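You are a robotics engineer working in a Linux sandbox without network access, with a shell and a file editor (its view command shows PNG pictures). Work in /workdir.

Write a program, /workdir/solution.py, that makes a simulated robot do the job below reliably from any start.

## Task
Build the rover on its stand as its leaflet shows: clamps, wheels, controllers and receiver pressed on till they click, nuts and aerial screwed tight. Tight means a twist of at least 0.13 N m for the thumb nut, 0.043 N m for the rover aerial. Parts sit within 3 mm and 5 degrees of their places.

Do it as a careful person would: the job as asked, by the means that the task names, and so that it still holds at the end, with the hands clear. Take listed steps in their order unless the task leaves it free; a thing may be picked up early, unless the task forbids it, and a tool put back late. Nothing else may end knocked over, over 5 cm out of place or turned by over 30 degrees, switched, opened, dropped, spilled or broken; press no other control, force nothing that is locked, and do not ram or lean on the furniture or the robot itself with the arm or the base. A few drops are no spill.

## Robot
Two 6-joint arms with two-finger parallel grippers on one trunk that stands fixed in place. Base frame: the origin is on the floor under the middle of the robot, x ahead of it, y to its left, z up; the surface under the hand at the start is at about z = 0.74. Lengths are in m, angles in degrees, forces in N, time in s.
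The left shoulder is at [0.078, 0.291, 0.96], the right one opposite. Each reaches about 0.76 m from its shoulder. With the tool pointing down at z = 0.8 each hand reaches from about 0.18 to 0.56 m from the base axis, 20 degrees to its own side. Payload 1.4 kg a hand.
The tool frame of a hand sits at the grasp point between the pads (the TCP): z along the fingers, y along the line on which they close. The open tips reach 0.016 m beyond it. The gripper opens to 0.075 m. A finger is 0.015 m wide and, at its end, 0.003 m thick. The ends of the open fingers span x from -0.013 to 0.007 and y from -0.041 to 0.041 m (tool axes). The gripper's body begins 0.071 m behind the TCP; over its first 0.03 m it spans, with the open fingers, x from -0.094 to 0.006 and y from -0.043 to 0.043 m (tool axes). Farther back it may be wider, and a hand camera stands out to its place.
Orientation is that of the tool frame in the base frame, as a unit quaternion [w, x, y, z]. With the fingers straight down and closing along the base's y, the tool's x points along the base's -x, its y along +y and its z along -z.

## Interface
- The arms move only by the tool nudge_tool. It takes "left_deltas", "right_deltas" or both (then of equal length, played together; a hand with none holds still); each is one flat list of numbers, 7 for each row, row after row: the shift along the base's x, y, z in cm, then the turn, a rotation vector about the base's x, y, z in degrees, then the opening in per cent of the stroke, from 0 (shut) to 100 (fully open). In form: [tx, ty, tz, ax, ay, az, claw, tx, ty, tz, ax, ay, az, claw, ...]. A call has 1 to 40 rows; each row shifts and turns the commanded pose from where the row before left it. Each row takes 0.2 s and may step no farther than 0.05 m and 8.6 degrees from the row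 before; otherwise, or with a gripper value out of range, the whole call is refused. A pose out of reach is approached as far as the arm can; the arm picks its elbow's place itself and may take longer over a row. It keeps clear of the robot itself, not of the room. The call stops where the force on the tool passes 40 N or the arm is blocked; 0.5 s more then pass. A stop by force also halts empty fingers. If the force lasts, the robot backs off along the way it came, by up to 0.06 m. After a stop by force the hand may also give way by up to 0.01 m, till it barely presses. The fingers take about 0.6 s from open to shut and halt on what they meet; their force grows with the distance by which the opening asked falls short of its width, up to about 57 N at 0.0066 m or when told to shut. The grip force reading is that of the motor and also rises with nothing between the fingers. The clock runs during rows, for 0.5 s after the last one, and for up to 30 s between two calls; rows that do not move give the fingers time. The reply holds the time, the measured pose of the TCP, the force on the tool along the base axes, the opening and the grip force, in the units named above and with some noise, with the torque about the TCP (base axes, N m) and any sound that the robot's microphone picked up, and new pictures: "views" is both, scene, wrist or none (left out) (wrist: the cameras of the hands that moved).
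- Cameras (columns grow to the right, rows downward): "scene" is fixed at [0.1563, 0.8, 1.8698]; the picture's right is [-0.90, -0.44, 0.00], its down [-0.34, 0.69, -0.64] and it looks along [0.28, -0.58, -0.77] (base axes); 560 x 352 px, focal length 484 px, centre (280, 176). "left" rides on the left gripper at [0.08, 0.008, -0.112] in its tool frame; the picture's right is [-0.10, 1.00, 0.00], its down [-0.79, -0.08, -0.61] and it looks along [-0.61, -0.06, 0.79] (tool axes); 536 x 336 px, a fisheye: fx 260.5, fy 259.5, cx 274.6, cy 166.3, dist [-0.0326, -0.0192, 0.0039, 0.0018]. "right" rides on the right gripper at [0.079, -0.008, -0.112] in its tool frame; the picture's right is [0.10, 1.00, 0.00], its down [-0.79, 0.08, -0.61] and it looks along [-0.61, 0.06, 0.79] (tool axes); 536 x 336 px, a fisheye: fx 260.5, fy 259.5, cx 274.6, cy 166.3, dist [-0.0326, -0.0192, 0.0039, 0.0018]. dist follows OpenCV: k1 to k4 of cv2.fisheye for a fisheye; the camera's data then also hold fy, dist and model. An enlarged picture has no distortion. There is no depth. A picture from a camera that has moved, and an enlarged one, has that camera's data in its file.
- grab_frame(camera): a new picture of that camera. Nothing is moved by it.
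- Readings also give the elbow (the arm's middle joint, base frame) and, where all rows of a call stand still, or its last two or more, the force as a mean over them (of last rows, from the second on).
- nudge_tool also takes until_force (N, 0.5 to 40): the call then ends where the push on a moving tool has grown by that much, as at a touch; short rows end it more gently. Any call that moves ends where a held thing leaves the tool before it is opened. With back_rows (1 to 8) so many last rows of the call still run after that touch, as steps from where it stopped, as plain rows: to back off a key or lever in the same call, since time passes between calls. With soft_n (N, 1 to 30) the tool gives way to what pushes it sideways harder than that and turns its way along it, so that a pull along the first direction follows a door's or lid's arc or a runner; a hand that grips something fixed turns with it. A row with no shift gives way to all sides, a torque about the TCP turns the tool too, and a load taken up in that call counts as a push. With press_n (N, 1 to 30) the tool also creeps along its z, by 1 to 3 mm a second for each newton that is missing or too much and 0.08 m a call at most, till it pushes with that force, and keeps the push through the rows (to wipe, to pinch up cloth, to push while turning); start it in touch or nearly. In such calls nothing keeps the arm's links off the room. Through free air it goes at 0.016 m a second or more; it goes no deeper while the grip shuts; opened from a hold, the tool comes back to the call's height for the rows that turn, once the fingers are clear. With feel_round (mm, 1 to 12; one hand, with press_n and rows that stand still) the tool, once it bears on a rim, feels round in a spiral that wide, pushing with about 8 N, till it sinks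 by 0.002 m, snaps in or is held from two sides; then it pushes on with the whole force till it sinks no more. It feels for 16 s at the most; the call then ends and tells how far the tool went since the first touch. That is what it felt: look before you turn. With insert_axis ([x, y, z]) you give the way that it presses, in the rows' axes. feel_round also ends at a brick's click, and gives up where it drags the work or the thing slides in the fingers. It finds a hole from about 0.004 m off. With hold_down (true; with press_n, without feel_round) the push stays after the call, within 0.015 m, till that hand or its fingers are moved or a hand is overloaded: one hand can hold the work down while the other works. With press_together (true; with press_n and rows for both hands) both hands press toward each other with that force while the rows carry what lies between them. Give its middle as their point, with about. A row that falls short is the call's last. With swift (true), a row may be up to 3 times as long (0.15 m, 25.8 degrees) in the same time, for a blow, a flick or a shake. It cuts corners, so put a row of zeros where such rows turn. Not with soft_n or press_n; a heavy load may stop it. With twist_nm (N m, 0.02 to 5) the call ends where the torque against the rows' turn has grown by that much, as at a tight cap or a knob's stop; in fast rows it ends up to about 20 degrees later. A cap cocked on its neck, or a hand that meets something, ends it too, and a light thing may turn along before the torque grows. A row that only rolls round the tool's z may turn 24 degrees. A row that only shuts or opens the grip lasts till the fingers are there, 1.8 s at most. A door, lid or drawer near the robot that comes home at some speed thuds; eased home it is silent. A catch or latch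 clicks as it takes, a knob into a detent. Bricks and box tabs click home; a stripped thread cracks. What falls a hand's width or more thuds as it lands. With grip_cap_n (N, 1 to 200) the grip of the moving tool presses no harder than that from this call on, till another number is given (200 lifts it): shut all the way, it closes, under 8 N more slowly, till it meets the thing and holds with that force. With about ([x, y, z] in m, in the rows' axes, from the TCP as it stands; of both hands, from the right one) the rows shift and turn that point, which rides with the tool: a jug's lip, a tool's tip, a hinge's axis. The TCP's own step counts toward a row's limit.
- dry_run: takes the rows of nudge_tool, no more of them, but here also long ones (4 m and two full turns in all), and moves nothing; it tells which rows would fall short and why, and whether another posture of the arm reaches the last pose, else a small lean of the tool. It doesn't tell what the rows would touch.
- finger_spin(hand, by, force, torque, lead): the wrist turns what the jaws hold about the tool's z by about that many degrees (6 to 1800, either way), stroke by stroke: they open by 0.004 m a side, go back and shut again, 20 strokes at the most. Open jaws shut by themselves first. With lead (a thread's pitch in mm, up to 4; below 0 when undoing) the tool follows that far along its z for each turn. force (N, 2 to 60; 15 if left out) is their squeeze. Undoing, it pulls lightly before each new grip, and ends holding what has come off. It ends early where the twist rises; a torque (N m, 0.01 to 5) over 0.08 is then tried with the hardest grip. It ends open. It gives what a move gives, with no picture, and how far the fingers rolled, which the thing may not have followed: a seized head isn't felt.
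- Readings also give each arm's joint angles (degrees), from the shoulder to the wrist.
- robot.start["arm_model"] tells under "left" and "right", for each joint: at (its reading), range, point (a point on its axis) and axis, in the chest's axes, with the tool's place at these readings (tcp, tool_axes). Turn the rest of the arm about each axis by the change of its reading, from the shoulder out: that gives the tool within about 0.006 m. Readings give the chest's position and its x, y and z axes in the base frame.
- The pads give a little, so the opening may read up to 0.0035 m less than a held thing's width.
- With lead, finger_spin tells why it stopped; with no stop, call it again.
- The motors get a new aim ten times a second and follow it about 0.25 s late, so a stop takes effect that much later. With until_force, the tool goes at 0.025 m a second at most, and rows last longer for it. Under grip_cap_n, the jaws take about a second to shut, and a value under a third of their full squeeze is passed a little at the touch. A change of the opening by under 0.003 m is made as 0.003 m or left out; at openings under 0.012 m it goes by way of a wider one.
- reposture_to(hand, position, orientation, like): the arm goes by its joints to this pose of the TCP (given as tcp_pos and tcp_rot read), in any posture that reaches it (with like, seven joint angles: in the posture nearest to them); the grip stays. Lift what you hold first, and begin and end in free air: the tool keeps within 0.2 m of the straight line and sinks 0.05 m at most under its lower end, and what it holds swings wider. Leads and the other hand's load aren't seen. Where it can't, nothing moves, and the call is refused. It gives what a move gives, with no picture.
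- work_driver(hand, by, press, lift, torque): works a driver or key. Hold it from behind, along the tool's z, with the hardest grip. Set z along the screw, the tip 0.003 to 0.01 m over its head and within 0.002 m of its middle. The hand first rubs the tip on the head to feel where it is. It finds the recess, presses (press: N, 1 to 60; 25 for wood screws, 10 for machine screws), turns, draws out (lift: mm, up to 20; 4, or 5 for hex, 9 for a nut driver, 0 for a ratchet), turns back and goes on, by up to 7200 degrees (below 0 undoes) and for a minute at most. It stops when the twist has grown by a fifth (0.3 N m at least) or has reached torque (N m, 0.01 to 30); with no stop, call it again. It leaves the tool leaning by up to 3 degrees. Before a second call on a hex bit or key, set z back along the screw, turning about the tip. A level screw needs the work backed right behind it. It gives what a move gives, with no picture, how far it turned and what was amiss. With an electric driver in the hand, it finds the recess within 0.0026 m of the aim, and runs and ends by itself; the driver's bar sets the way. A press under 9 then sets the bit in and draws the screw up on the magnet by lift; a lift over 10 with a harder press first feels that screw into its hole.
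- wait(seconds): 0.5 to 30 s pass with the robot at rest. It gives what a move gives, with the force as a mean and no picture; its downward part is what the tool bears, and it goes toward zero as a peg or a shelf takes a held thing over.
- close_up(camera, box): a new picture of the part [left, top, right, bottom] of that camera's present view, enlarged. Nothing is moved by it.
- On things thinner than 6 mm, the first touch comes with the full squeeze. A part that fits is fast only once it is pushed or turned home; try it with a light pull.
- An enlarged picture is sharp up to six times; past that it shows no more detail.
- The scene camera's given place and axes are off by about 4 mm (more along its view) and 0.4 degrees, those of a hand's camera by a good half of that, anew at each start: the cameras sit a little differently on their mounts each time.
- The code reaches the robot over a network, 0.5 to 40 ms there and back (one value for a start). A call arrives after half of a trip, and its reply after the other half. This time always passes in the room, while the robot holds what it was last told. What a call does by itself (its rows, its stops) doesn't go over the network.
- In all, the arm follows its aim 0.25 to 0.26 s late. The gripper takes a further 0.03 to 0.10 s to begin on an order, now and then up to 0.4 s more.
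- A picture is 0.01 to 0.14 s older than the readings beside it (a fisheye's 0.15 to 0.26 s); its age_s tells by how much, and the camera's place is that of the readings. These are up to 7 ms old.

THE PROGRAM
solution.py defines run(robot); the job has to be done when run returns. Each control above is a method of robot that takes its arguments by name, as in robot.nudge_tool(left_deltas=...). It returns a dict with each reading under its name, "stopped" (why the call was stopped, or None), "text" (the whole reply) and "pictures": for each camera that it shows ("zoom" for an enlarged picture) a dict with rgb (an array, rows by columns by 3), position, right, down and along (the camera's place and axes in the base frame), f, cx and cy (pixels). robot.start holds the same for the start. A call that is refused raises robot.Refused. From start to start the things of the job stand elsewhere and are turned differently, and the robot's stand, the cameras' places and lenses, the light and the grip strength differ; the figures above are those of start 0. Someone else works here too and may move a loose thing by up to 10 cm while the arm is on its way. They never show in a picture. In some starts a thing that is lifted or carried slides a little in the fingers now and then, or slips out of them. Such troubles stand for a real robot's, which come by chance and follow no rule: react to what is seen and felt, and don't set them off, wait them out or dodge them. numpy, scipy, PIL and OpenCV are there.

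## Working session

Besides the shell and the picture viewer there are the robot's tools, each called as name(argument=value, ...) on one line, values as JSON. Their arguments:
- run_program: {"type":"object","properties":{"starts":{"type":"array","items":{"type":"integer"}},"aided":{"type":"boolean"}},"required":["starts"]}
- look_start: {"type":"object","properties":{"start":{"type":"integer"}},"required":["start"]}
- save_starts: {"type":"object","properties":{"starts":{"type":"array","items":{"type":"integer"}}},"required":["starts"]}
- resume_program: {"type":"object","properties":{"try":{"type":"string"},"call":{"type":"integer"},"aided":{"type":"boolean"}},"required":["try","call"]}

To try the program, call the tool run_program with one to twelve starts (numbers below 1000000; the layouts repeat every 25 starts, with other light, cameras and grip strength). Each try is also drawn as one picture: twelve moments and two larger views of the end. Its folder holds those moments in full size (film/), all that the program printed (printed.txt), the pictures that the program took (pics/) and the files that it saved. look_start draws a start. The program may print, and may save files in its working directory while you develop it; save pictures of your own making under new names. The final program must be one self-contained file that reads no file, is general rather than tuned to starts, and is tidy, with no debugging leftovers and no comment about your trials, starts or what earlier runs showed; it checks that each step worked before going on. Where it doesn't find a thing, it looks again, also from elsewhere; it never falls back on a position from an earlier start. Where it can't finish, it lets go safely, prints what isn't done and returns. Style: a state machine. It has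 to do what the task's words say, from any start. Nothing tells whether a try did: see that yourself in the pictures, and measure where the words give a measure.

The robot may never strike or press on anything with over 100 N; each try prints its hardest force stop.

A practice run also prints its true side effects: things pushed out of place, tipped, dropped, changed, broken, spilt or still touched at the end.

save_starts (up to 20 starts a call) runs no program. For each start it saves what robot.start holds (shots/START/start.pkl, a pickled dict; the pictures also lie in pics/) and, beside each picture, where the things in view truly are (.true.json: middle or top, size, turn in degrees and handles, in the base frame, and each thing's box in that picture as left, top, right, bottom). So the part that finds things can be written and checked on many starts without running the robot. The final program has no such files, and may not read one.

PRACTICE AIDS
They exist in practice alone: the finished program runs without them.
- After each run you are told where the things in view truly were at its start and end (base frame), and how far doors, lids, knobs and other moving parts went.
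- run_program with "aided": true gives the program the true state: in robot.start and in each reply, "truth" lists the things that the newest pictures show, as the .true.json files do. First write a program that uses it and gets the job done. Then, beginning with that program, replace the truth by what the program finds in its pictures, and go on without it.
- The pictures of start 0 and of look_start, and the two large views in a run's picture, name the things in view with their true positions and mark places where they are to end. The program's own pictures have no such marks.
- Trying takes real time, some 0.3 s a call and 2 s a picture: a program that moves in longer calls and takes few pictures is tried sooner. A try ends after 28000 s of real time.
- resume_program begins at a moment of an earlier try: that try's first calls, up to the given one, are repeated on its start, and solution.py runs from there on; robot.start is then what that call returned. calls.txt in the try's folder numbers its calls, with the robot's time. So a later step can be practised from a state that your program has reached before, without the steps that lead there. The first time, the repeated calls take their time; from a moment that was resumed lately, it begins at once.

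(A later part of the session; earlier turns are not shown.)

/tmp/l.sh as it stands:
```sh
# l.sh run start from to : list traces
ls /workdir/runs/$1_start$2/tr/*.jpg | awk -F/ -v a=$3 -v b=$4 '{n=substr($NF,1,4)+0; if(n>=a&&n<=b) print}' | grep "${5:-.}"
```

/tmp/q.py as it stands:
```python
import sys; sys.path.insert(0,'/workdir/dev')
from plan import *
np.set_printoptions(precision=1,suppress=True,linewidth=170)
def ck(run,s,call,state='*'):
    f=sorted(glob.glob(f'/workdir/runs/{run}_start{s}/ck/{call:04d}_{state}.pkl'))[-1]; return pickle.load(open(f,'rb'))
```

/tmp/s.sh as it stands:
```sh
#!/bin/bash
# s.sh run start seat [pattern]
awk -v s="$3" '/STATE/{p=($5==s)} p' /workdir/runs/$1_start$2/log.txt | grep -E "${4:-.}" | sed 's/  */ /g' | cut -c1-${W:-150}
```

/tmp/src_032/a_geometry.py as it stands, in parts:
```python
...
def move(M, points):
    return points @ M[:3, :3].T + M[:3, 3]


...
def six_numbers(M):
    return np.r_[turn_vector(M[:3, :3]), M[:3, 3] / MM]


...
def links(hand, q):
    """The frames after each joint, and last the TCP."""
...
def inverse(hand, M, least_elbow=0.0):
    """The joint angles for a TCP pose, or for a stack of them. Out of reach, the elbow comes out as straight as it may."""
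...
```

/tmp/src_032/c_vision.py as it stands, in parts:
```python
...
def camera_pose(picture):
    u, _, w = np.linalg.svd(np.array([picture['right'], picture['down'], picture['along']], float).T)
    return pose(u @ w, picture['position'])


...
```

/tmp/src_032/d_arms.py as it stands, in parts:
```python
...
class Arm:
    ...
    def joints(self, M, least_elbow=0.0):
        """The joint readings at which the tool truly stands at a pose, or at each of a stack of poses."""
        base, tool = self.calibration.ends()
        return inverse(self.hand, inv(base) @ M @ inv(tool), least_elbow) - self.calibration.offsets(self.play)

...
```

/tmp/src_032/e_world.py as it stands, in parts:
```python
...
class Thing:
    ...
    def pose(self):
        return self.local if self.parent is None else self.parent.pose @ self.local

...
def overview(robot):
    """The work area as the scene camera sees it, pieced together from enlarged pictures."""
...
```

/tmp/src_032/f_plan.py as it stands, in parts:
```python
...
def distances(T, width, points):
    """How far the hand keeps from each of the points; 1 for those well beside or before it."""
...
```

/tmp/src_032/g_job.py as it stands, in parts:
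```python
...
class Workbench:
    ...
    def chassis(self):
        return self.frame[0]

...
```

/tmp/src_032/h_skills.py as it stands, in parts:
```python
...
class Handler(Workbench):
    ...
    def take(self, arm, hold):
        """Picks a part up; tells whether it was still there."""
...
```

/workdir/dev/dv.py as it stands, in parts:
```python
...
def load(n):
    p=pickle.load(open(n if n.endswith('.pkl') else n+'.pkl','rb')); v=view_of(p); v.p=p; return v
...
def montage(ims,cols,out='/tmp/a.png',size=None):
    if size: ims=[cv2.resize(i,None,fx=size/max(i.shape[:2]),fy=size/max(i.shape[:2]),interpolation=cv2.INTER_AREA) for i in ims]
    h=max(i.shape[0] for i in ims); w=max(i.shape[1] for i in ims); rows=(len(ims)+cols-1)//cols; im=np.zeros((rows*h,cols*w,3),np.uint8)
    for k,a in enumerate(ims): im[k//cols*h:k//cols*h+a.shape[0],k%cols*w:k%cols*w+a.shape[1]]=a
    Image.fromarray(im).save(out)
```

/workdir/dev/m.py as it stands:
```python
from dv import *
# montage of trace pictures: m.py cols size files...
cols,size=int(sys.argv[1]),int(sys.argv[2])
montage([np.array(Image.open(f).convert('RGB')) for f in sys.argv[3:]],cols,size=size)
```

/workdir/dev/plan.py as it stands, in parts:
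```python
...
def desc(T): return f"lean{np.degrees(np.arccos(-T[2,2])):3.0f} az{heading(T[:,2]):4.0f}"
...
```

```bash
cd /workdir; P="STATE|MISFIT|aim|TROUBLE|TEXT|grip|ROUTE|dipped|cornered|twisted|advance|pushed|press|caught|!"; awk -F'[][ ]' '$2>=1005 && $2<=1120' runs/032_start21/log.txt | grep -E "$P" | sed 's/  */ /g' | cut -c1-130 | head -64; echo; awk -F'[][ ]' '$2>=1750 && $2<=1850' runs/032_start16/log.txt | grep -E "$P" | sed 's/  */ /g' | cut -c1-130 | head -50
```

```text
[1007 1725s] STATE plan 15 controller
[1007 1725s] ROUTE left 19.6 1.2 [603.4 117.37 740.47]
[1007 1725s] STATE take 15 controller
[1012 1734s] grip 18.7 for 19.6 [-0.07 0.39 0.14 -0.45 -0.51 -0.15]
[1015 1736s] STATE fit 15 controller
[1018 1742s] aim 30.56 [-0.48 0.66 0. ] room 32.2 4.58
[1020 1746s] aim 6.04 [-1.16 -2.44 0. ] room 32.21 4.55
[1025 1754s] dipped [-2.18 0.17 -1.66]
[1026 1755s] cornered [ 1.37 -5.35 0.69]
[1028 1758s] twisted [-1.19 -0.45 -0.56 3.11 -6.22 2.46]
[1031 1760s] aim 3.93 [-5.58 -1.27 0. ] room 32.44 4.5
[1037 1769s] dipped [1.48 0.79 0.28]
[1038 1770s] cornered [ 0.25 -1.06 -1.59]
[1040 1773s] twisted [-1.19 0.61 0.81 -5.85 -0.43 -1.23]
[1043 1775s] aim 0.37 [-0.3 4.96 0. ] room 32.52 4.43
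[1045 1781s] press [ 0. 0. -12.] 0.0 [ 0.18 -0.39 0.22 -0.18 0.98 -1.65] [-2.7 0.3 4.6]
[1046 1784s] press [ -0. -0.9 -18. ] 0.0 [ 0.11 -0.25 0.1 -0.31 0.67 -1.88] [-7.1 0.9 3.7]
[1047 1786s] press [ 4.24 -4.24 -24. ] 0.0 [ 0.77 -0.11 0.17 0.4 1.74 -0.89] [-0.6 -0.9 3.6]
[1048 1789s] press [ 4.9 -8.49 -28. ] 0.0 [ 0.3 -0.51 -0.1 -0.05 1.06 -3.37] [-7.6 1.8 5.3]
[1049 1791s] ! nudge_tool stopped: stopped in row 8 (left hand): the arm was blocked; the commanded pose is now the measured one
[1052 1793s] aim 0.79 [-1.31 3.55 0. ] room 31.37 4.43
[1057 1801s] advance 3.89 [ 1.89 -2.91 0. ]
[1058 1802s] pushed (3,) 3.41 [ 2.17 -2.64 0. ]
[1063 1806s] advance 1.3 [-0.03 -0.3 0. ]
[1064 1807s] advance 1.62 [ 0.87 -1.02 0. ]
[1065 1808s] pushed (3,) 1.13 [ 0.26 -0.93 0. ]
[1068 1810s] aim 2.04 [ 0.64 -0.59 0. ] room 31.31 4.49
[1070 1816s] press [ 0. 0. -12.] 0.0 [ 0.23 0.36 0.04 -0.11 0.24 -0.84] [-0.2 1.3 2.7]
[1071 1818s] press [ 0.35 -1.3 -18. ] 0.0 [-0.18 0.84 0.13 -0.78 -0.7 -0.98] [1.3 0.1 3.6]
[1072 1821s] press [ 4.67 -4.67 -24. ] 0.0 [-0.24 0.04 -0.21 -1.32 1.47 -1.44] [ 1.4 -0.7 3. ]
[1073 1824s] press [ 6.93 -6.93 -28. ] 0.04 [-0.33 1.23 -0.24 -0.92 0.36 -2.11] [-5.2 3.3 5.2]
[1074 1826s] ! nudge_tool stopped: stopped in row 8 (left hand): the arm was blocked; the commanded pose is now the measured one
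[1077 1828s] aim 1.07 [-0.72 0.76 0. ] room 31.97 4.33
[1082 1836s] dipped [-1.13 2.1 2.1 ]
[1083 1837s] cornered [ 4.03 -5.4 1.46]
[1085 1840s] twisted [-1.01 -0.26 -0.59 4.41 -6.92 2.94]
[1088 1842s] aim 4.01 [-5.76 -3.77 0. ] room 31.95 4.45
[1092 1849s] dipped [2.34 2.43 0.63]
[1093 1850s] cornered [ 0.46 -0.75 -1.38]
[1095 1854s] twisted [-1.11 0.5 0.7 -3.65 -1.45 -0.65]
[1098 1855s] aim -0.11 [-0.08 5.85 0. ] room 32.15 4.28
[1100 1862s] press [ 0. 0. -12.] 0.0 [ 0.19 0.11 0.13 -0.11 0.46 -1.23] [ 8. -1.5 4.1]
[1101 1864s] press [ 0.23 -0.87 -18. ] 0.0 [ 0.49 0.33 -0.07 0.11 0.94 -1.48] [-6.1 0.8 2.7]
[1102 1867s] press [ 4.24 -4.24 -24. ] 0.0 [ 0.26 0.55 0.1 -0.09 0.45 -1.77] [-7.3 0.9 5. ]
[1103 1870s] press [ 6.93 -6.93 -28. ] 0.0 [-0.17 0.18 -0.1 -0.3 -0.23 -1.34] [-3.8 0.7 2.8]
[1104 1872s] ! nudge_tool stopped: stopped in row 8 (left hand): the arm was blocked; the commanded pose is now the measured one
[1107 1874s] aim 0.97 [-0.49 4.73 0. ] room 32.02 4.2
[1110 1881s] STATE check 15 controller
[1111 1881s] MISFIT controller [-1.12 8.88 -0.31] 16.95 0.53
[1116 1895s] MISFIT controller [-0.42 -0.52 1.91] 1.29 0.56
[1116 1895s] STATE fasten 15 controller

[1751 2696s] grip 11.8 for 12.6 [ 0.02 0.04 0.05 -0.23 0.5 0.04]
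[1754 2699s] STATE fit 17 aerial
[1757 2704s] aim 33.85 [ 2.33 -2.03 0. ] room 41.42 17.62
[1759 2708s] aim 10.21 [ 0.03 -0.67 0. ] room 41.05 16.97
[1762 2713s] advance 1.22 [ 0.06 -0.85 0. ]
[1763 2714s] advance 1.33 [ 0.61 -0.79 0. ]
[1764 2716s] pushed (3,) 0.8 [ 0.18 -1.22 0. ]
[1767 2717s] aim 1.55 [1.31 1.07 0. ] room 40.84 17.61
[1771 2723s] advance 1.45 [ 1.09 -0.62 0. ]
[1772 2724s] pushed (3,) 0.8 [ 0.46 -0.78 0. ]
[1775 2726s] aim 1.61 [ 0.15 -0.65 0. ] room 40.89 17.48
[1777 2730s] advance 1.87 [-0.36 -0.83 0. ]
[1778 2732s] advance 1.38 [ 0.06 -0.8 0. ]
[1779 2733s] pushed (3,) 0.89 [-0.48 -1.29 0. ]
[1782 2735s] aim 1.32 [ 0.03 -0.87 0. ] room 41.42 17.32
[1785 2741s] caught [5.16 2.97 2.36] -0.03 [ 3.64 -0.34 0. ]
[1787 2742s] aim 3.15 [ 0.53 -0.06 0. ] room 41.19 17.26
[1792 2749s] advance 0.67 [-0.1 0.03 0. ]
[1795 2750s] aim 0.72 [ 0.3 -0.22 0. ] room 41.18 16.7
[1798 2756s] caught [4.84 4. 3.57] -1.89 [ 1.72 -0.09 0. ]
[1800 2758s] aim 4.54 [2.02 1.49 0. ] room 41.83 17.45
[1802 2763s] advance 1.01 [0.12 0.02 0. ]
[1803 2764s] advance 0.26 [0.8 0.33 0. ]
[1806 2766s] aim 2.32 [ 0.3 -1.01 0. ] room 41.28 17.48
[1810 2772s] advance 1.08 [ 0.18 -0.02 0. ]
[1811 2773s] advance -0.88 [1.02 0.56 0. ]
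[1814 2775s] aim -2.52 [0.9 1.7 0. ] room 41.94 17.69
[1817 2781s] caught [ 1.13 2.74 -0.02] -2.8 [0.56 0.65 0. ]
[1822 2788s] STATE check 17 aerial
[1823 2788s] MISFIT aerial [ 1.11 -0.08 1.75] 3.62 0.95
[1823 2788s] STATE fasten 17 aerial
[1829 2802s] stroke grip 10 w 12.0 at [ 0.45 -1.1 -1.94] end 12 13 [ 0.27 -0.04 0.29 0.31 1.24 -2.43] T [-0.02 -0.09 0.12] None
[1835 2814s] stroke grip 10 w 12.3 at [0.8 0.18 0.42] end 12 13 [ 0.18 -0.38 0.29 1.57 2.16 -0.54] T [-0.02 0.18 0.06] None
[1839 2822s] stroke grip 10 w 12.0 at [0.96 0.45 0.79] end 12 13 [ 0.11 -0.42 0.12 2.09 -0.15 1.08] T [-0.01 0.16 -0.05] None
[1844 2831s] stroke grip 10 w 12.3 at [ 0.71 -1.04 0.3 ] end 12 13 [ 0.29 0.06 0.27 0.34 0.54 -0.32] T [ 0.05 -0.08 0.11] None
[1848 2840s] stroke grip 10 w 12.3 at [ 1.16 0.24 -0.72] end 12 13 [ 0.47 -0.47 0.68 1.68 0.59 -1.17] T [0.03 0.01 0.13] None
```

```bash
cd /workdir; W=140 bash /tmp/s.sh 032 13 4 "STATE|MISFIT|aim|TROUBLE|TEXT|grip|ROUTE|see clamp|!" | head -60; W=140 bash /tmp/s.sh 032 13 5 "STATE|MISFIT|aim|TROUBLE|TEXT|grip|ROUTE|!" | head -40
```

```text
[236 432s] STATE plan 4 clamp
[236 432s] ROUTE left 8.8 1.03 [605.76 216.56 747.9 ]
[236 432s] STATE inspect 4 clamp
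[240 448s] see clamp found 0.9 sure 0.82 surprise 6.7 moved [-3.39 0.31 -2.07 -1.46 1.4 5.2 ]
[240 448s] STATE plan 4 clamp
[240 448s] ROUTE left 8.8 1.4 [604.29 217.96 753.1 ]
[240 448s] STATE take 4 clamp
[244 453s] see clamp found 0.88 sure 0.8 surprise 0.2 moved [-0.03 0.19 -0.23 0.04 0.74 0.66]
[254 464s] grip 0.0 for 8.8 [-0.6 -2.1 0.22 5.77 -0.2 15.27]
[254 464s] TROUBLE the fingers missed the clamp
[254 464s] STATE recover 4 clamp
[256 467s] STATE plan 4 clamp
[256 467s] ROUTE left 8.8 3.42 [604.33 218.69 753.76]
[256 467s] STATE inspect 4 clamp
[258 474s] see clamp found 0.51 sure 0.47 surprise 9.9 moved [-2.05 -3.29 -0.42 9.97 1.71 -3.76]
[258 474s] see clamp found 0.54 sure 0.5 surprise 2.6 moved [-2.1 -3.98 -0.44 9.86 1.71 -3.66]
[258 474s] STATE plan 4 clamp
[258 474s] ROUTE left 8.8 3.02 [614.3 220.4 750. ]
[258 474s] STATE take 4 clamp
[262 483s] see clamp found 0.44 sure 0.36 surprise 1.6 moved [ 0.01 -0.74 1.95 -0.82 1.32 -0.44]
[262 483s] see clamp found 0.43 sure 0.36 surprise 1.1 moved [ 3.99 -0.24 3. -0.1 -0.22 -2.71]
[273 496s] grip 0.0 for 8.8 [ 0.41 -2.13 0.17 6.41 0.49 15.46]
[273 496s] TROUBLE the fingers missed the clamp
[273 496s] STATE recover 4 clamp
[275 499s] STATE plan 4 clamp
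[275 499s] ROUTE left 8.8 staged 1.8 [613.47 221.72 749.56]
[275 499s] STATE inspect 4 clamp
[279 518s] see clamp found 0.38 sure 0.3 surprise 5.5 moved [ 2.05 2.44 0.11 6.51 1.57 -2.9 ]
[279 518s] see clamp found 0.4 sure 0.34 surprise 37.8 moved [ 5.41 -4.56 1. 12.49 -17.95 -13.22]
[281 524s] see clamp found 0.48 sure 0.45 surprise 1.5 moved [-0.68 1.18 -2.32 2.25 -1.25 1.57]
[281 524s] see clamp found 0.49 sure 0.45 surprise 0.4 moved [-0.72 1.19 -2.35 2.24 -1.25 1.58]
[281 524s] STATE plan 4 clamp
[281 524s] ROUTE left 8.8 staged 1.83 [615.72 220.48 751.14]
[281 524s] STATE take 4 clamp
[285 540s] see clamp found 0.32 sure 0.24 surprise 13.4 moved [ 2.87 0.74 0.46 4.87 1.04 -5.88]
[285 540s] see clamp found 0.41 sure 0.32 surprise 7.6 moved [ 0.72 2.95 2.22 6.11 -3.2 -8.09]
[285 540s] STATE search 4 clamp
[287 545s] STATE plan 4 clamp
[287 545s] ROUTE right 8.8 1.51 [ 349.47 -378.55 746.94]
[287 545s] STATE inspect 4 clamp
[290 556s] see clamp found 0.89 sure 0.85 surprise 10.8 moved [-0.77 -0.03 0.24 2.47 0.21 -3.24]
[290 556s] STATE plan 4 clamp
[290 556s] ROUTE right 8.8 1.51 [ 351.94 -378.34 744.76]
[290 556s] STATE take 4 clamp
[293 564s] see clamp found 0.97 sure 0.94 surprise 4.9 moved [-0.16 -0.02 0.06 -3.02 0.83 2.68]
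[295 568s] grip 8.0 for 8.8 [-0.05 0.37 -0.13 -0.86 0.29 -0.21]
[298 571s] see clamp found 0.87 sure 0.84 surprise 3.1 moved [ 0. 0.38 0.43 -0.57 0.28 -0.47]
[298 571s] see clamp found 0.87 sure 0.85 surprise 1.6 moved [ 0.27 0.73 0.45 -0.62 0.32 -0.6 ]
[298 571s] STATE fit 4 clamp
[300 577s] see clamp found 0.91 sure 0.8 surprise 6.3 moved [-0.44 -0.38 -0.32 2.04 -1.02 -0.3 ]
[300 577s] see clamp found 0.89 sure 0.78 surprise 2.5 moved [-0.26 0.89 -1.52 2.39 -0.7 -0.11]
[300 577s] aim 35.47 [4.71 0.11 0. ] room 19.12 3.05
[302 580s] see clamp found 0.94 sure 0.88 surprise 1.7 moved [-0.39 -0.04 0.08 0.59 -1.05 0.03]
[302 580s] aim 11.93 [-0.4 -0.11 0. ] room 18.65 3.56
[319 597s] see clamp found 0.91 sure 0.82 surprise 0.5 moved [ 0.18 -0.01 0.38 0.68 -0.37 -0.17]
[319 597s] see clamp found 0.92 sure 0.84 surprise 0.3 moved [ 0.45 0.22 -0.26 0.38 0.63 -0.3 ]
[319 597s] aim -1.64 [-1.18 0.67 0. ] room 18.16 3.02
[322 602s] STATE check 4 clamp
[323 602s] see clamp found 0.72 sure 0.66 surprise 1.2 moved [-0.14 -2.08 -1.39 -0.13 -0.17 -2.1 ]
[323 602s] MISFIT clamp [-0.13 -0.17 1. ] 2.09 0.66
[338 628s] STATE plan 5 clamp
[338 628s] ROUTE left 8.8 staged 1.51 [626.34 221.36 748.52]
[338 628s] STATE inspect 5 clamp
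[341 640s] STATE plan 5 clamp
[341 640s] ROUTE left 8.8 staged 2.42 [628.14 218.65 746.92]
[341 640s] STATE take 5 clamp
[345 649s] STATE search 5 clamp
[348 655s] STATE plan 5 clamp
[348 655s] ROUTE left 8.8 3.23 [624.63 221.68 747.99]
[348 655s] STATE inspect 5 clamp
[350 657s] STATE plan 5 clamp
[350 657s] ROUTE left 8.8 2.48 [624.95 221.44 750.2 ]
[350 657s] STATE take 5 clamp
[364 676s] grip 8.2 for 8.8 [ 0.48 -1.55 0.18 4.29 0.37 4.7 ]
[368 680s] STATE fit 5 clamp
[373 692s] aim 33.52 [-2.44 -3.19 0. ] room -16.49 7.37
[373 692s] TROUBLE the clamp sits badly in the fingers
[373 692s] STATE recover 5 clamp
[389 718s] STATE plan 5 clamp
[389 718s] ROUTE left 8.8 3.19 [625.96 220.33 754.91]
[389 718s] STATE inspect 5 clamp
[393 722s] STATE plan 5 clamp
[393 722s] ROUTE left 8.8 3.66 [631.32 223.9 750.48]
[393 722s] STATE take 5 clamp
[402 732s] grip 8.2 for 8.8 [-0.12 -0.22 -0. 0.51 0. 0.79]
[406 736s] STATE fit 5 clamp
[409 746s] aim 34.7 [-1.73 0.33 0. ] room 12.53 6.8
[412 750s] aim 10.75 [-0.58 0.28 0. ] room 11.55 6.34
[426 764s] aim -4.39 [ 0.68 -0.91 0. ] room 8.89 6.65
[429 770s] STATE check 5 clamp
[431 771s] MISFIT clamp [-0.16 0.31 1.05] 2.5 0.72
[431 771s] STATE fasten 5 clamp
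[441 798s] TEXT heard: snap
[444 803s] STATE check 5 clamp
[445 803s] MISFIT clamp [ 0.59 0.73 -1.74] 1.69 0.88
[445 803s] STATE accept 5 clamp
[445 803s] STATE choose 5 clamp
```

```bash
cd /workdir; python dev/m.py 4 320 $(bash /tmp/l.sh 032 13 240 402 clamp | grep -vE "/0(29|30|31|32)" | grep -v x_ | head -12)
```

```text
Traceback (most recent call last):
  File "/workdir/dev/m.py", line 4, in <module>
    montage([np.array(Image.open(f).convert('RGB')) for f in sys.argv[3:]],cols,size=size)
    ~~~~~~~^^^^^^^^^^^^^^^^^^^^^^^^^^^^^^^^^^^^^^^^^^^^^^^^^^^^^^^^^^^^^^^^^^^^^^^^^^^^^^^
  File "/workdir/dev/dv.py", line 20, in montage
    h=max(i.shape[0] for i in ims); w=max(i.shape[1] for i in ims); rows=(len(ims)+cols-1)//cols; im=np.zeros((rows*h,cols*w,3),np.uint8)
ValueError: max() iterable argument is empty
```

View /tmp/a.png

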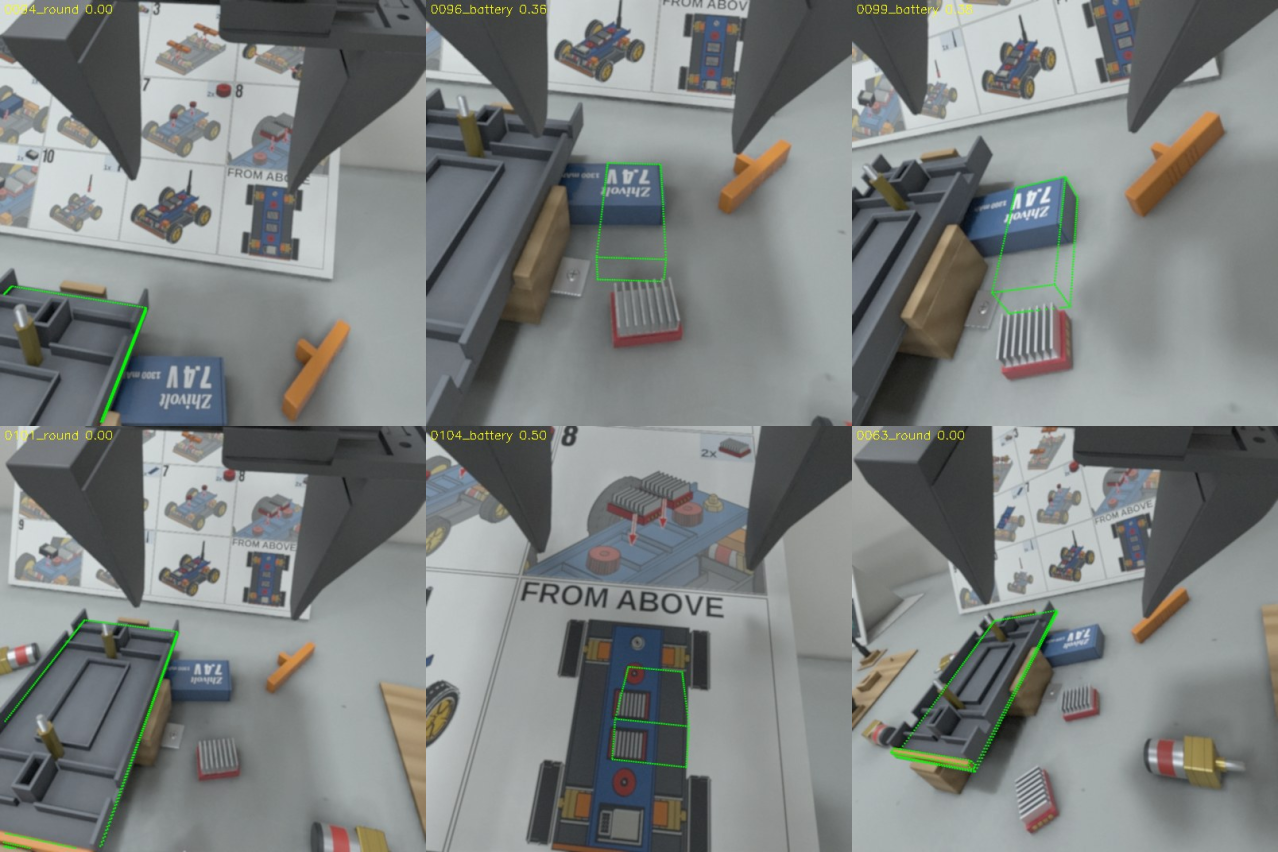

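```bash
cd /workdir/runs/032_start13/tr; python /workdir/dev/m.py 4 320 0240_clamp.jpg 0244_clamp.jpg 0258_clamp.jpg 0262_clamp.jpg 0279_clamp.jpg 0281_clamp.jpg 0285_clamp.jpg 0341_clamp.jpg 0350_clamp.jpg $(ls 035[1-9]_clamp.jpg 036[0-9]_clamp.jpg 039[0-9]_clamp.jpg | head -3)
```

```text
(no output)
```

View /tmp/a.png

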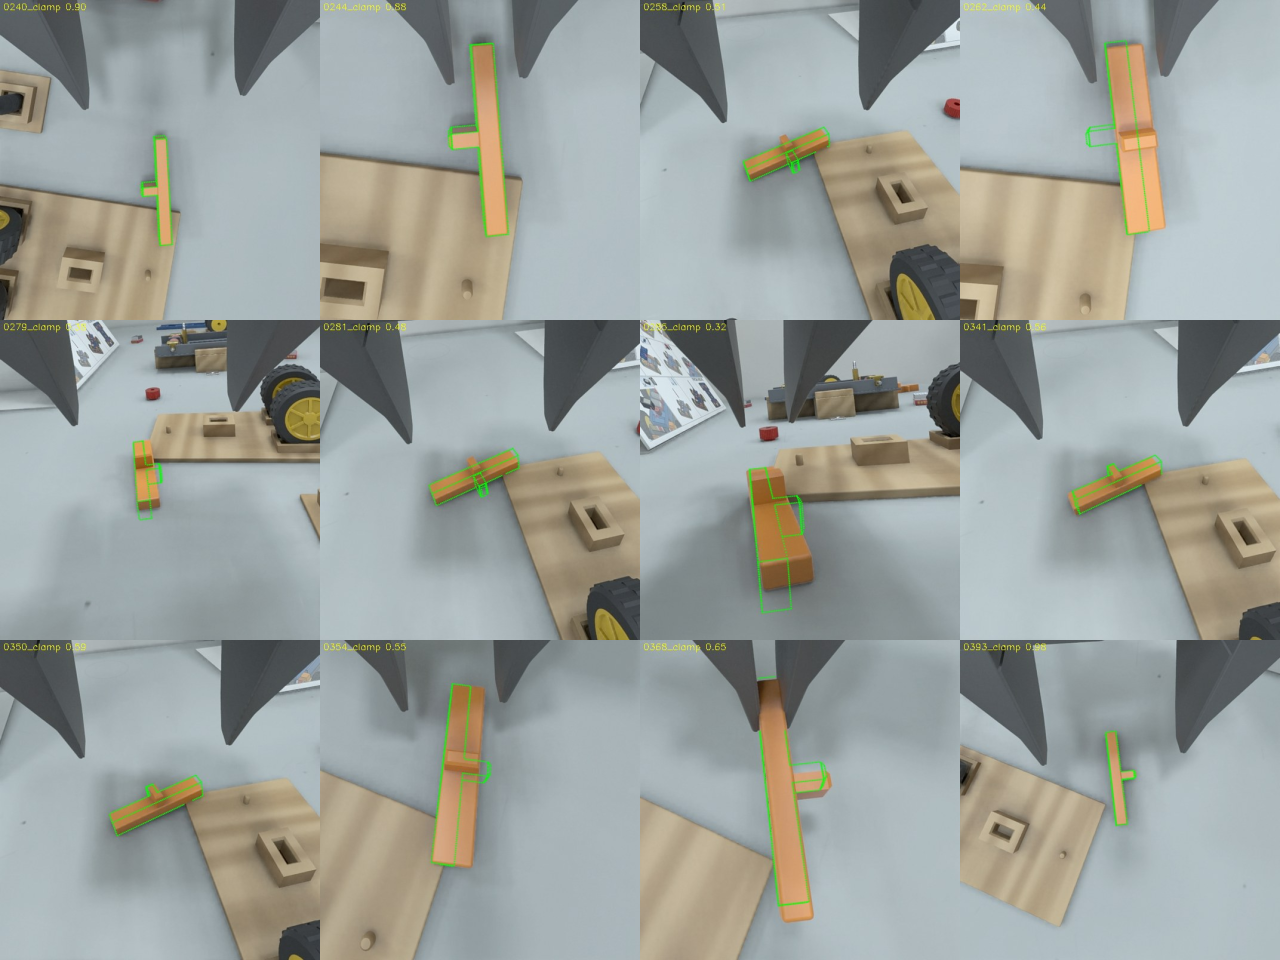

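```bash
cd /workdir/dev; cat > /tmp/t.py <<'EOF'
exec(open('/tmp/q.py').read())
for call in (240,258,350,393):
    w=ck('032',13,call,'take'); c=w.carry; T=c.take.tool
    print(call,desc(T),T[:3,3]*1000,c.take.opening,'elbow',c.arm.joints(T))
    for t in w.things:
        P=move(t.pose,SURFACES[t.name]); d=distances(T,c.take.opening,P)
        if d.min()<0.03: print('   ',t.name,t.spread,round(d.min()*1000,1),move(inv(T),P[d.argmin()])*1000,t.pose[:3,3]*1000)
    fr=links(c.arm.hand,inverse(c.arm.hand,T)); print('   links',[np.round(f[:3,3]*1000) for f in fr[3:6]])
w=ck('032',13,431,'fasten')
for call in (445,520,700):
    f=sorted(glob.glob('/workdir/runs/032_start13/ck/*_take.pkl')); f=[x for x in f if int(x.split('/')[-1][:4])>=call][0]; w=pickle.load(open(f,'rb'))
    print(f[-14:],[(t.name,t.spread,np.round(t.pose[:3,3]*1000)) for t in w.things if t.name in('wheel','rack','aerial') and t.pose[1,3]>0.05])
EOF
python /tmp/t.py
```

```text
240 lean 39 az -80 [601.4 257.1 761.6] 0.0228 elbow [-11.4  80.9  38.4  60.9  49.7  90.8]
    clamp 2.0 7.1 [13.  -4.4 18.4] [604.3 218.  753.1]
   links [array([576., 393., 937.]), array([576., 393., 863.]), array([576., 393., 863.])]
258 lean 36 az -77 [611.6 259.1 757.3] 0.0228 elbow [-10.8  82.6  34.6  60.4  52.   90.6]
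    clamp 2.0 7.1 [4.5 4.4 6.5] [614.3 220.4 750. ]
   links [array([581., 389., 938.]), array([584., 390., 865.]), array([584., 390., 865.])]
350 lean 12 az -76 [609.7 245.4 757.9] 0.0368 elbow [ -3.2  72.5  44.4  60.1  76.3 113. ]
    rack 2.0 21.8 [27.2 42.8 19.7] [485.2 153.8 740.2]
    clamp 2.0 4.2 [ -9.5 -14.3   1.9] [625.  221.4 750.2]
   links [array([580., 319., 985.]), array([583., 319., 911.]), array([583., 319., 911.])]
393 lean 10 az -62 [619.6 238.1 761.8] 0.0228 elbow [ -1.4  72.4  43.1  59.5  79.7 116.1]
    rack 2.0 18.7 [24.7 32.1 19.9] [485.2 153.8 740.2]
    clamp 2.0 5.5 [11.5 -8.7 20.6] [631.3 223.9 750.5]
   links [array([582., 302., 992.]), array([588., 302., 918.]), array([588., 302., 918.])]
/0447_take.pkl [('rack', 2.0, array([485., 154., 740.])), ('wheel', 2.0, array([481., 125., 773.])), ('wheel', 2.0, array([487., 177., 773.])), ('aerial', 8.0, array([488., 268., 745.]))]
/0546_take.pkl [('rack', 2.0, array([485., 154., 740.])), ('wheel', 2.0, array([485., 179., 772.])), ('aerial', 2.0, array([487., 267., 744.]))]
/0701_take.pkl [('rack', 2.0, array([485., 154., 740.])), ('aerial', 2.0, array([487., 267., 744.]))]
```

```bash
cd /workdir/dev; ls ../runs/032_start13/film | head -20; ls ../runs/032_start13/pics | head; cat > /tmp/top.py <<'EOF'
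exec(open('/tmp/q.py').read())
ims=[]
for run,s in [('032',k) for k in (12,13,14,15,16,18,21,22)]:
    w=pickle.load(open(sorted(glob.glob(f'/workdir/runs/{run}_start{s}/ck/*_calibrate.pkl'))[0],'rb'))
    rgb,f,c,P=pickle.load(open(f'/workdir/runs/{run}_start{s}/overview.pkl','rb'))
    fl=sorted(glob.glob(f'/workdir/runs/{run}_start{s}/film/*'))
    print(fl[:3])
    break
EOF
python /tmp/top.py
```

```text
00_0s.png
01_74s.png
02_150s.png
03_246s.png
04_388s.png
05_609s.png
06_936s.png
07_1162s.png
08_1432s.png
09_1774s.png
10_2306s.png
11_2783s.png
000_left.json
000_left.png
000_right.json
000_right.png
000_scene.json
000_scene.png
004_zoom.json
004_zoom.png
005_zoom.json
005_zoom.png
['/workdir/runs/032_start12/film/00_0s.png', '/workdir/runs/032_start12/film/01_76s.png', '/workdir/runs/032_start12/film/02_141s.png']
```

```bash
cd /workdir/dev; cat > /tmp/top.py <<'EOF'
exec(open('/tmp/q.py').read())
ims=[]
for run,s in [('032',k) for k in (12,13,14,15,16,18,21,22)]:
    w=pickle.load(open(sorted(glob.glob(f'/workdir/runs/{run}_start{s}/ck/*_calibrate.pkl'))[0],'rb'))
    J=json.load(open(f'/workdir/runs/{run}_start{s}/pics/000_scene.json'))
    P=camera_pose(J); fl=sorted(glob.glob(f'/workdir/runs/{run}_start{s}/film/*'))
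    rgb=np.array(Image.open(fl[-1]).convert('RGB')); k=rgb.shape[1]/560
    c=w.chassis.pose[:3,3]
    ys=c[1]+np.arange(0.95,-0.65,-0.0025); xs=c[0]+np.arange(0.33,-0.45,-0.0025)
    G=np.stack(np.broadcast_arrays(xs[:,None],ys[None],TABLE),-1); p=move(inv(P),G)
    uv=(J['f']*p[...,:2]/p[...,2:]+(J['cx'],J['cy']))*k
    im=cv2.remap(rgb,uv.astype(np.float32),None,cv2.INTER_LINEAR)
    for y in (0.4,0.5,0.6,0.2,-0.2): im[::3,int((0.95-y)/0.0025)]=(255,255,0)
    for x in (0.175,): im[int((0.33-x)/0.0025),::3]=(255,255,0)
    im[int((0.33+c[0]-0.2)/0.0025),::3]=(255,0,255)
    cv2.putText(im,f'{s} {c[0]:.2f} {c[1]:.2f}',(4,14),0,0.5,(255,255,0)); ims.append(im)
montage(ims,2)
EOF
python /tmp/top.py
```

```text
(no output)
```

View /tmp/a.png

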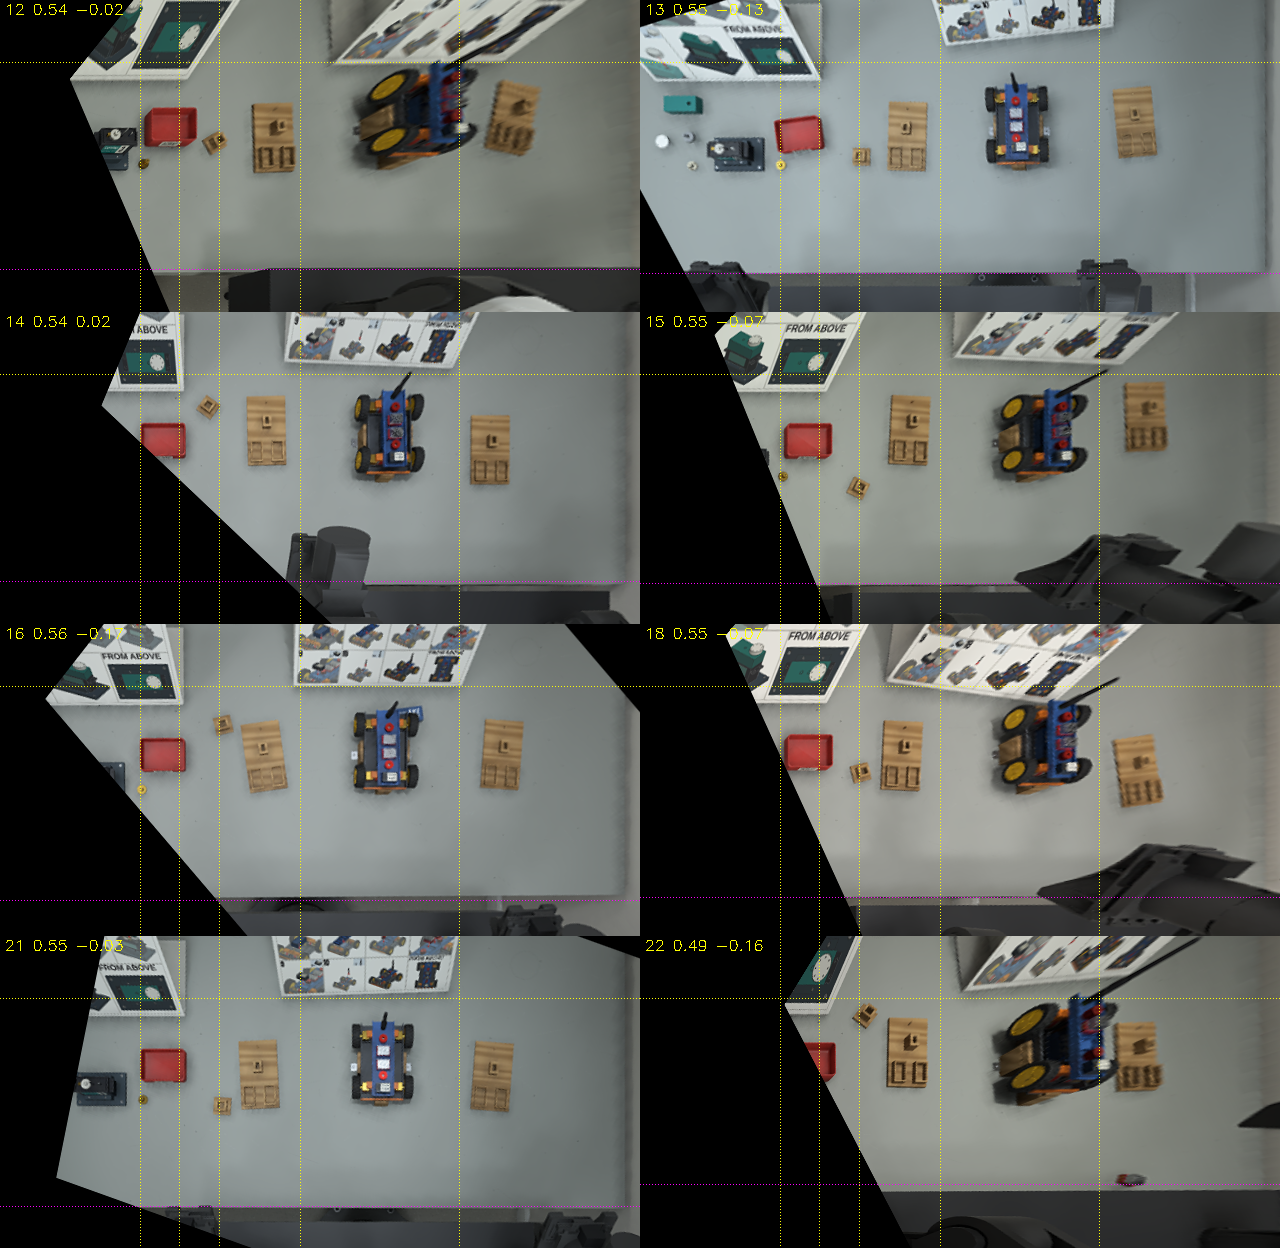

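```bash
cd /workdir/dev; cat > /tmp/t.py <<'EOF'
exec(open('/tmp/q.py').read())
import re
for d in sorted(glob.glob('/workdir/runs/029_start*')+glob.glob('/workdir/runs/032_start*')):
    out=[]; 
    cks=sorted(glob.glob(d+'/ck/*.pkl'),key=lambda f:(f.split('/')[-1][:4],os.path.getmtime(f)))
    for a,b in zip(cks,cks[1:]):
        if a.endswith('_fit.pkl'):
            w0=pickle.load(open(a,'rb')); w1=pickle.load(open(b,'rb')); c=w0.carry; t0=c.arm.load
            t1=w1.carry.take.thing
            planned=inv(c.leave.tool)@c.leave.part
            x=six_numbers(inv(planned)@t1.gripped) if t0.name not in ROUND else np.r_[np.degrees(np.arccos(np.clip(planned[:3,2]@t1.gripped[:3,2],-1,1))),0,0,(t1.gripped-planned)[:3,3]*1000]
            ang=np.linalg.norm(x[:3]); n=int(b.split('/')[-1][:4])-int(a.split('/')[-1][:4])
            if ang>8: out.append(f'{t0.name}@{a.split("/")[-1][:4]} {ang:.0f}deg {n}calls->{b.split("_")[-1][:-4]}')
    print(d[-11:],out)
EOF
python /tmp/t.py
```

```text
029_start75 []
029_start76 []
029_start77 []
029_start78 []
029_start79 ['motor@0100 9deg 8calls->recover', 'controller@0914 12deg 86calls->check']
029_start80 []
029_start81 []
029_start82 []
029_start83 []
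029_start84 ['receiver@1031 18deg 100calls->check']
029_start85 []
029_start86 []
032_start12 ['motor@0226 10deg 66calls->check']
032_start13 ['receiver@1036 29deg 68calls->check']
032_start14 ['clamp@0279 9deg 26calls->check']
032_start15 []
032_start16 []
032_start17 []
032_start18 []
032_start19 []
032_start20 []
032_start21 ['controller@1015 8deg 95calls->check']
032_start22 []
032_start23 []
```

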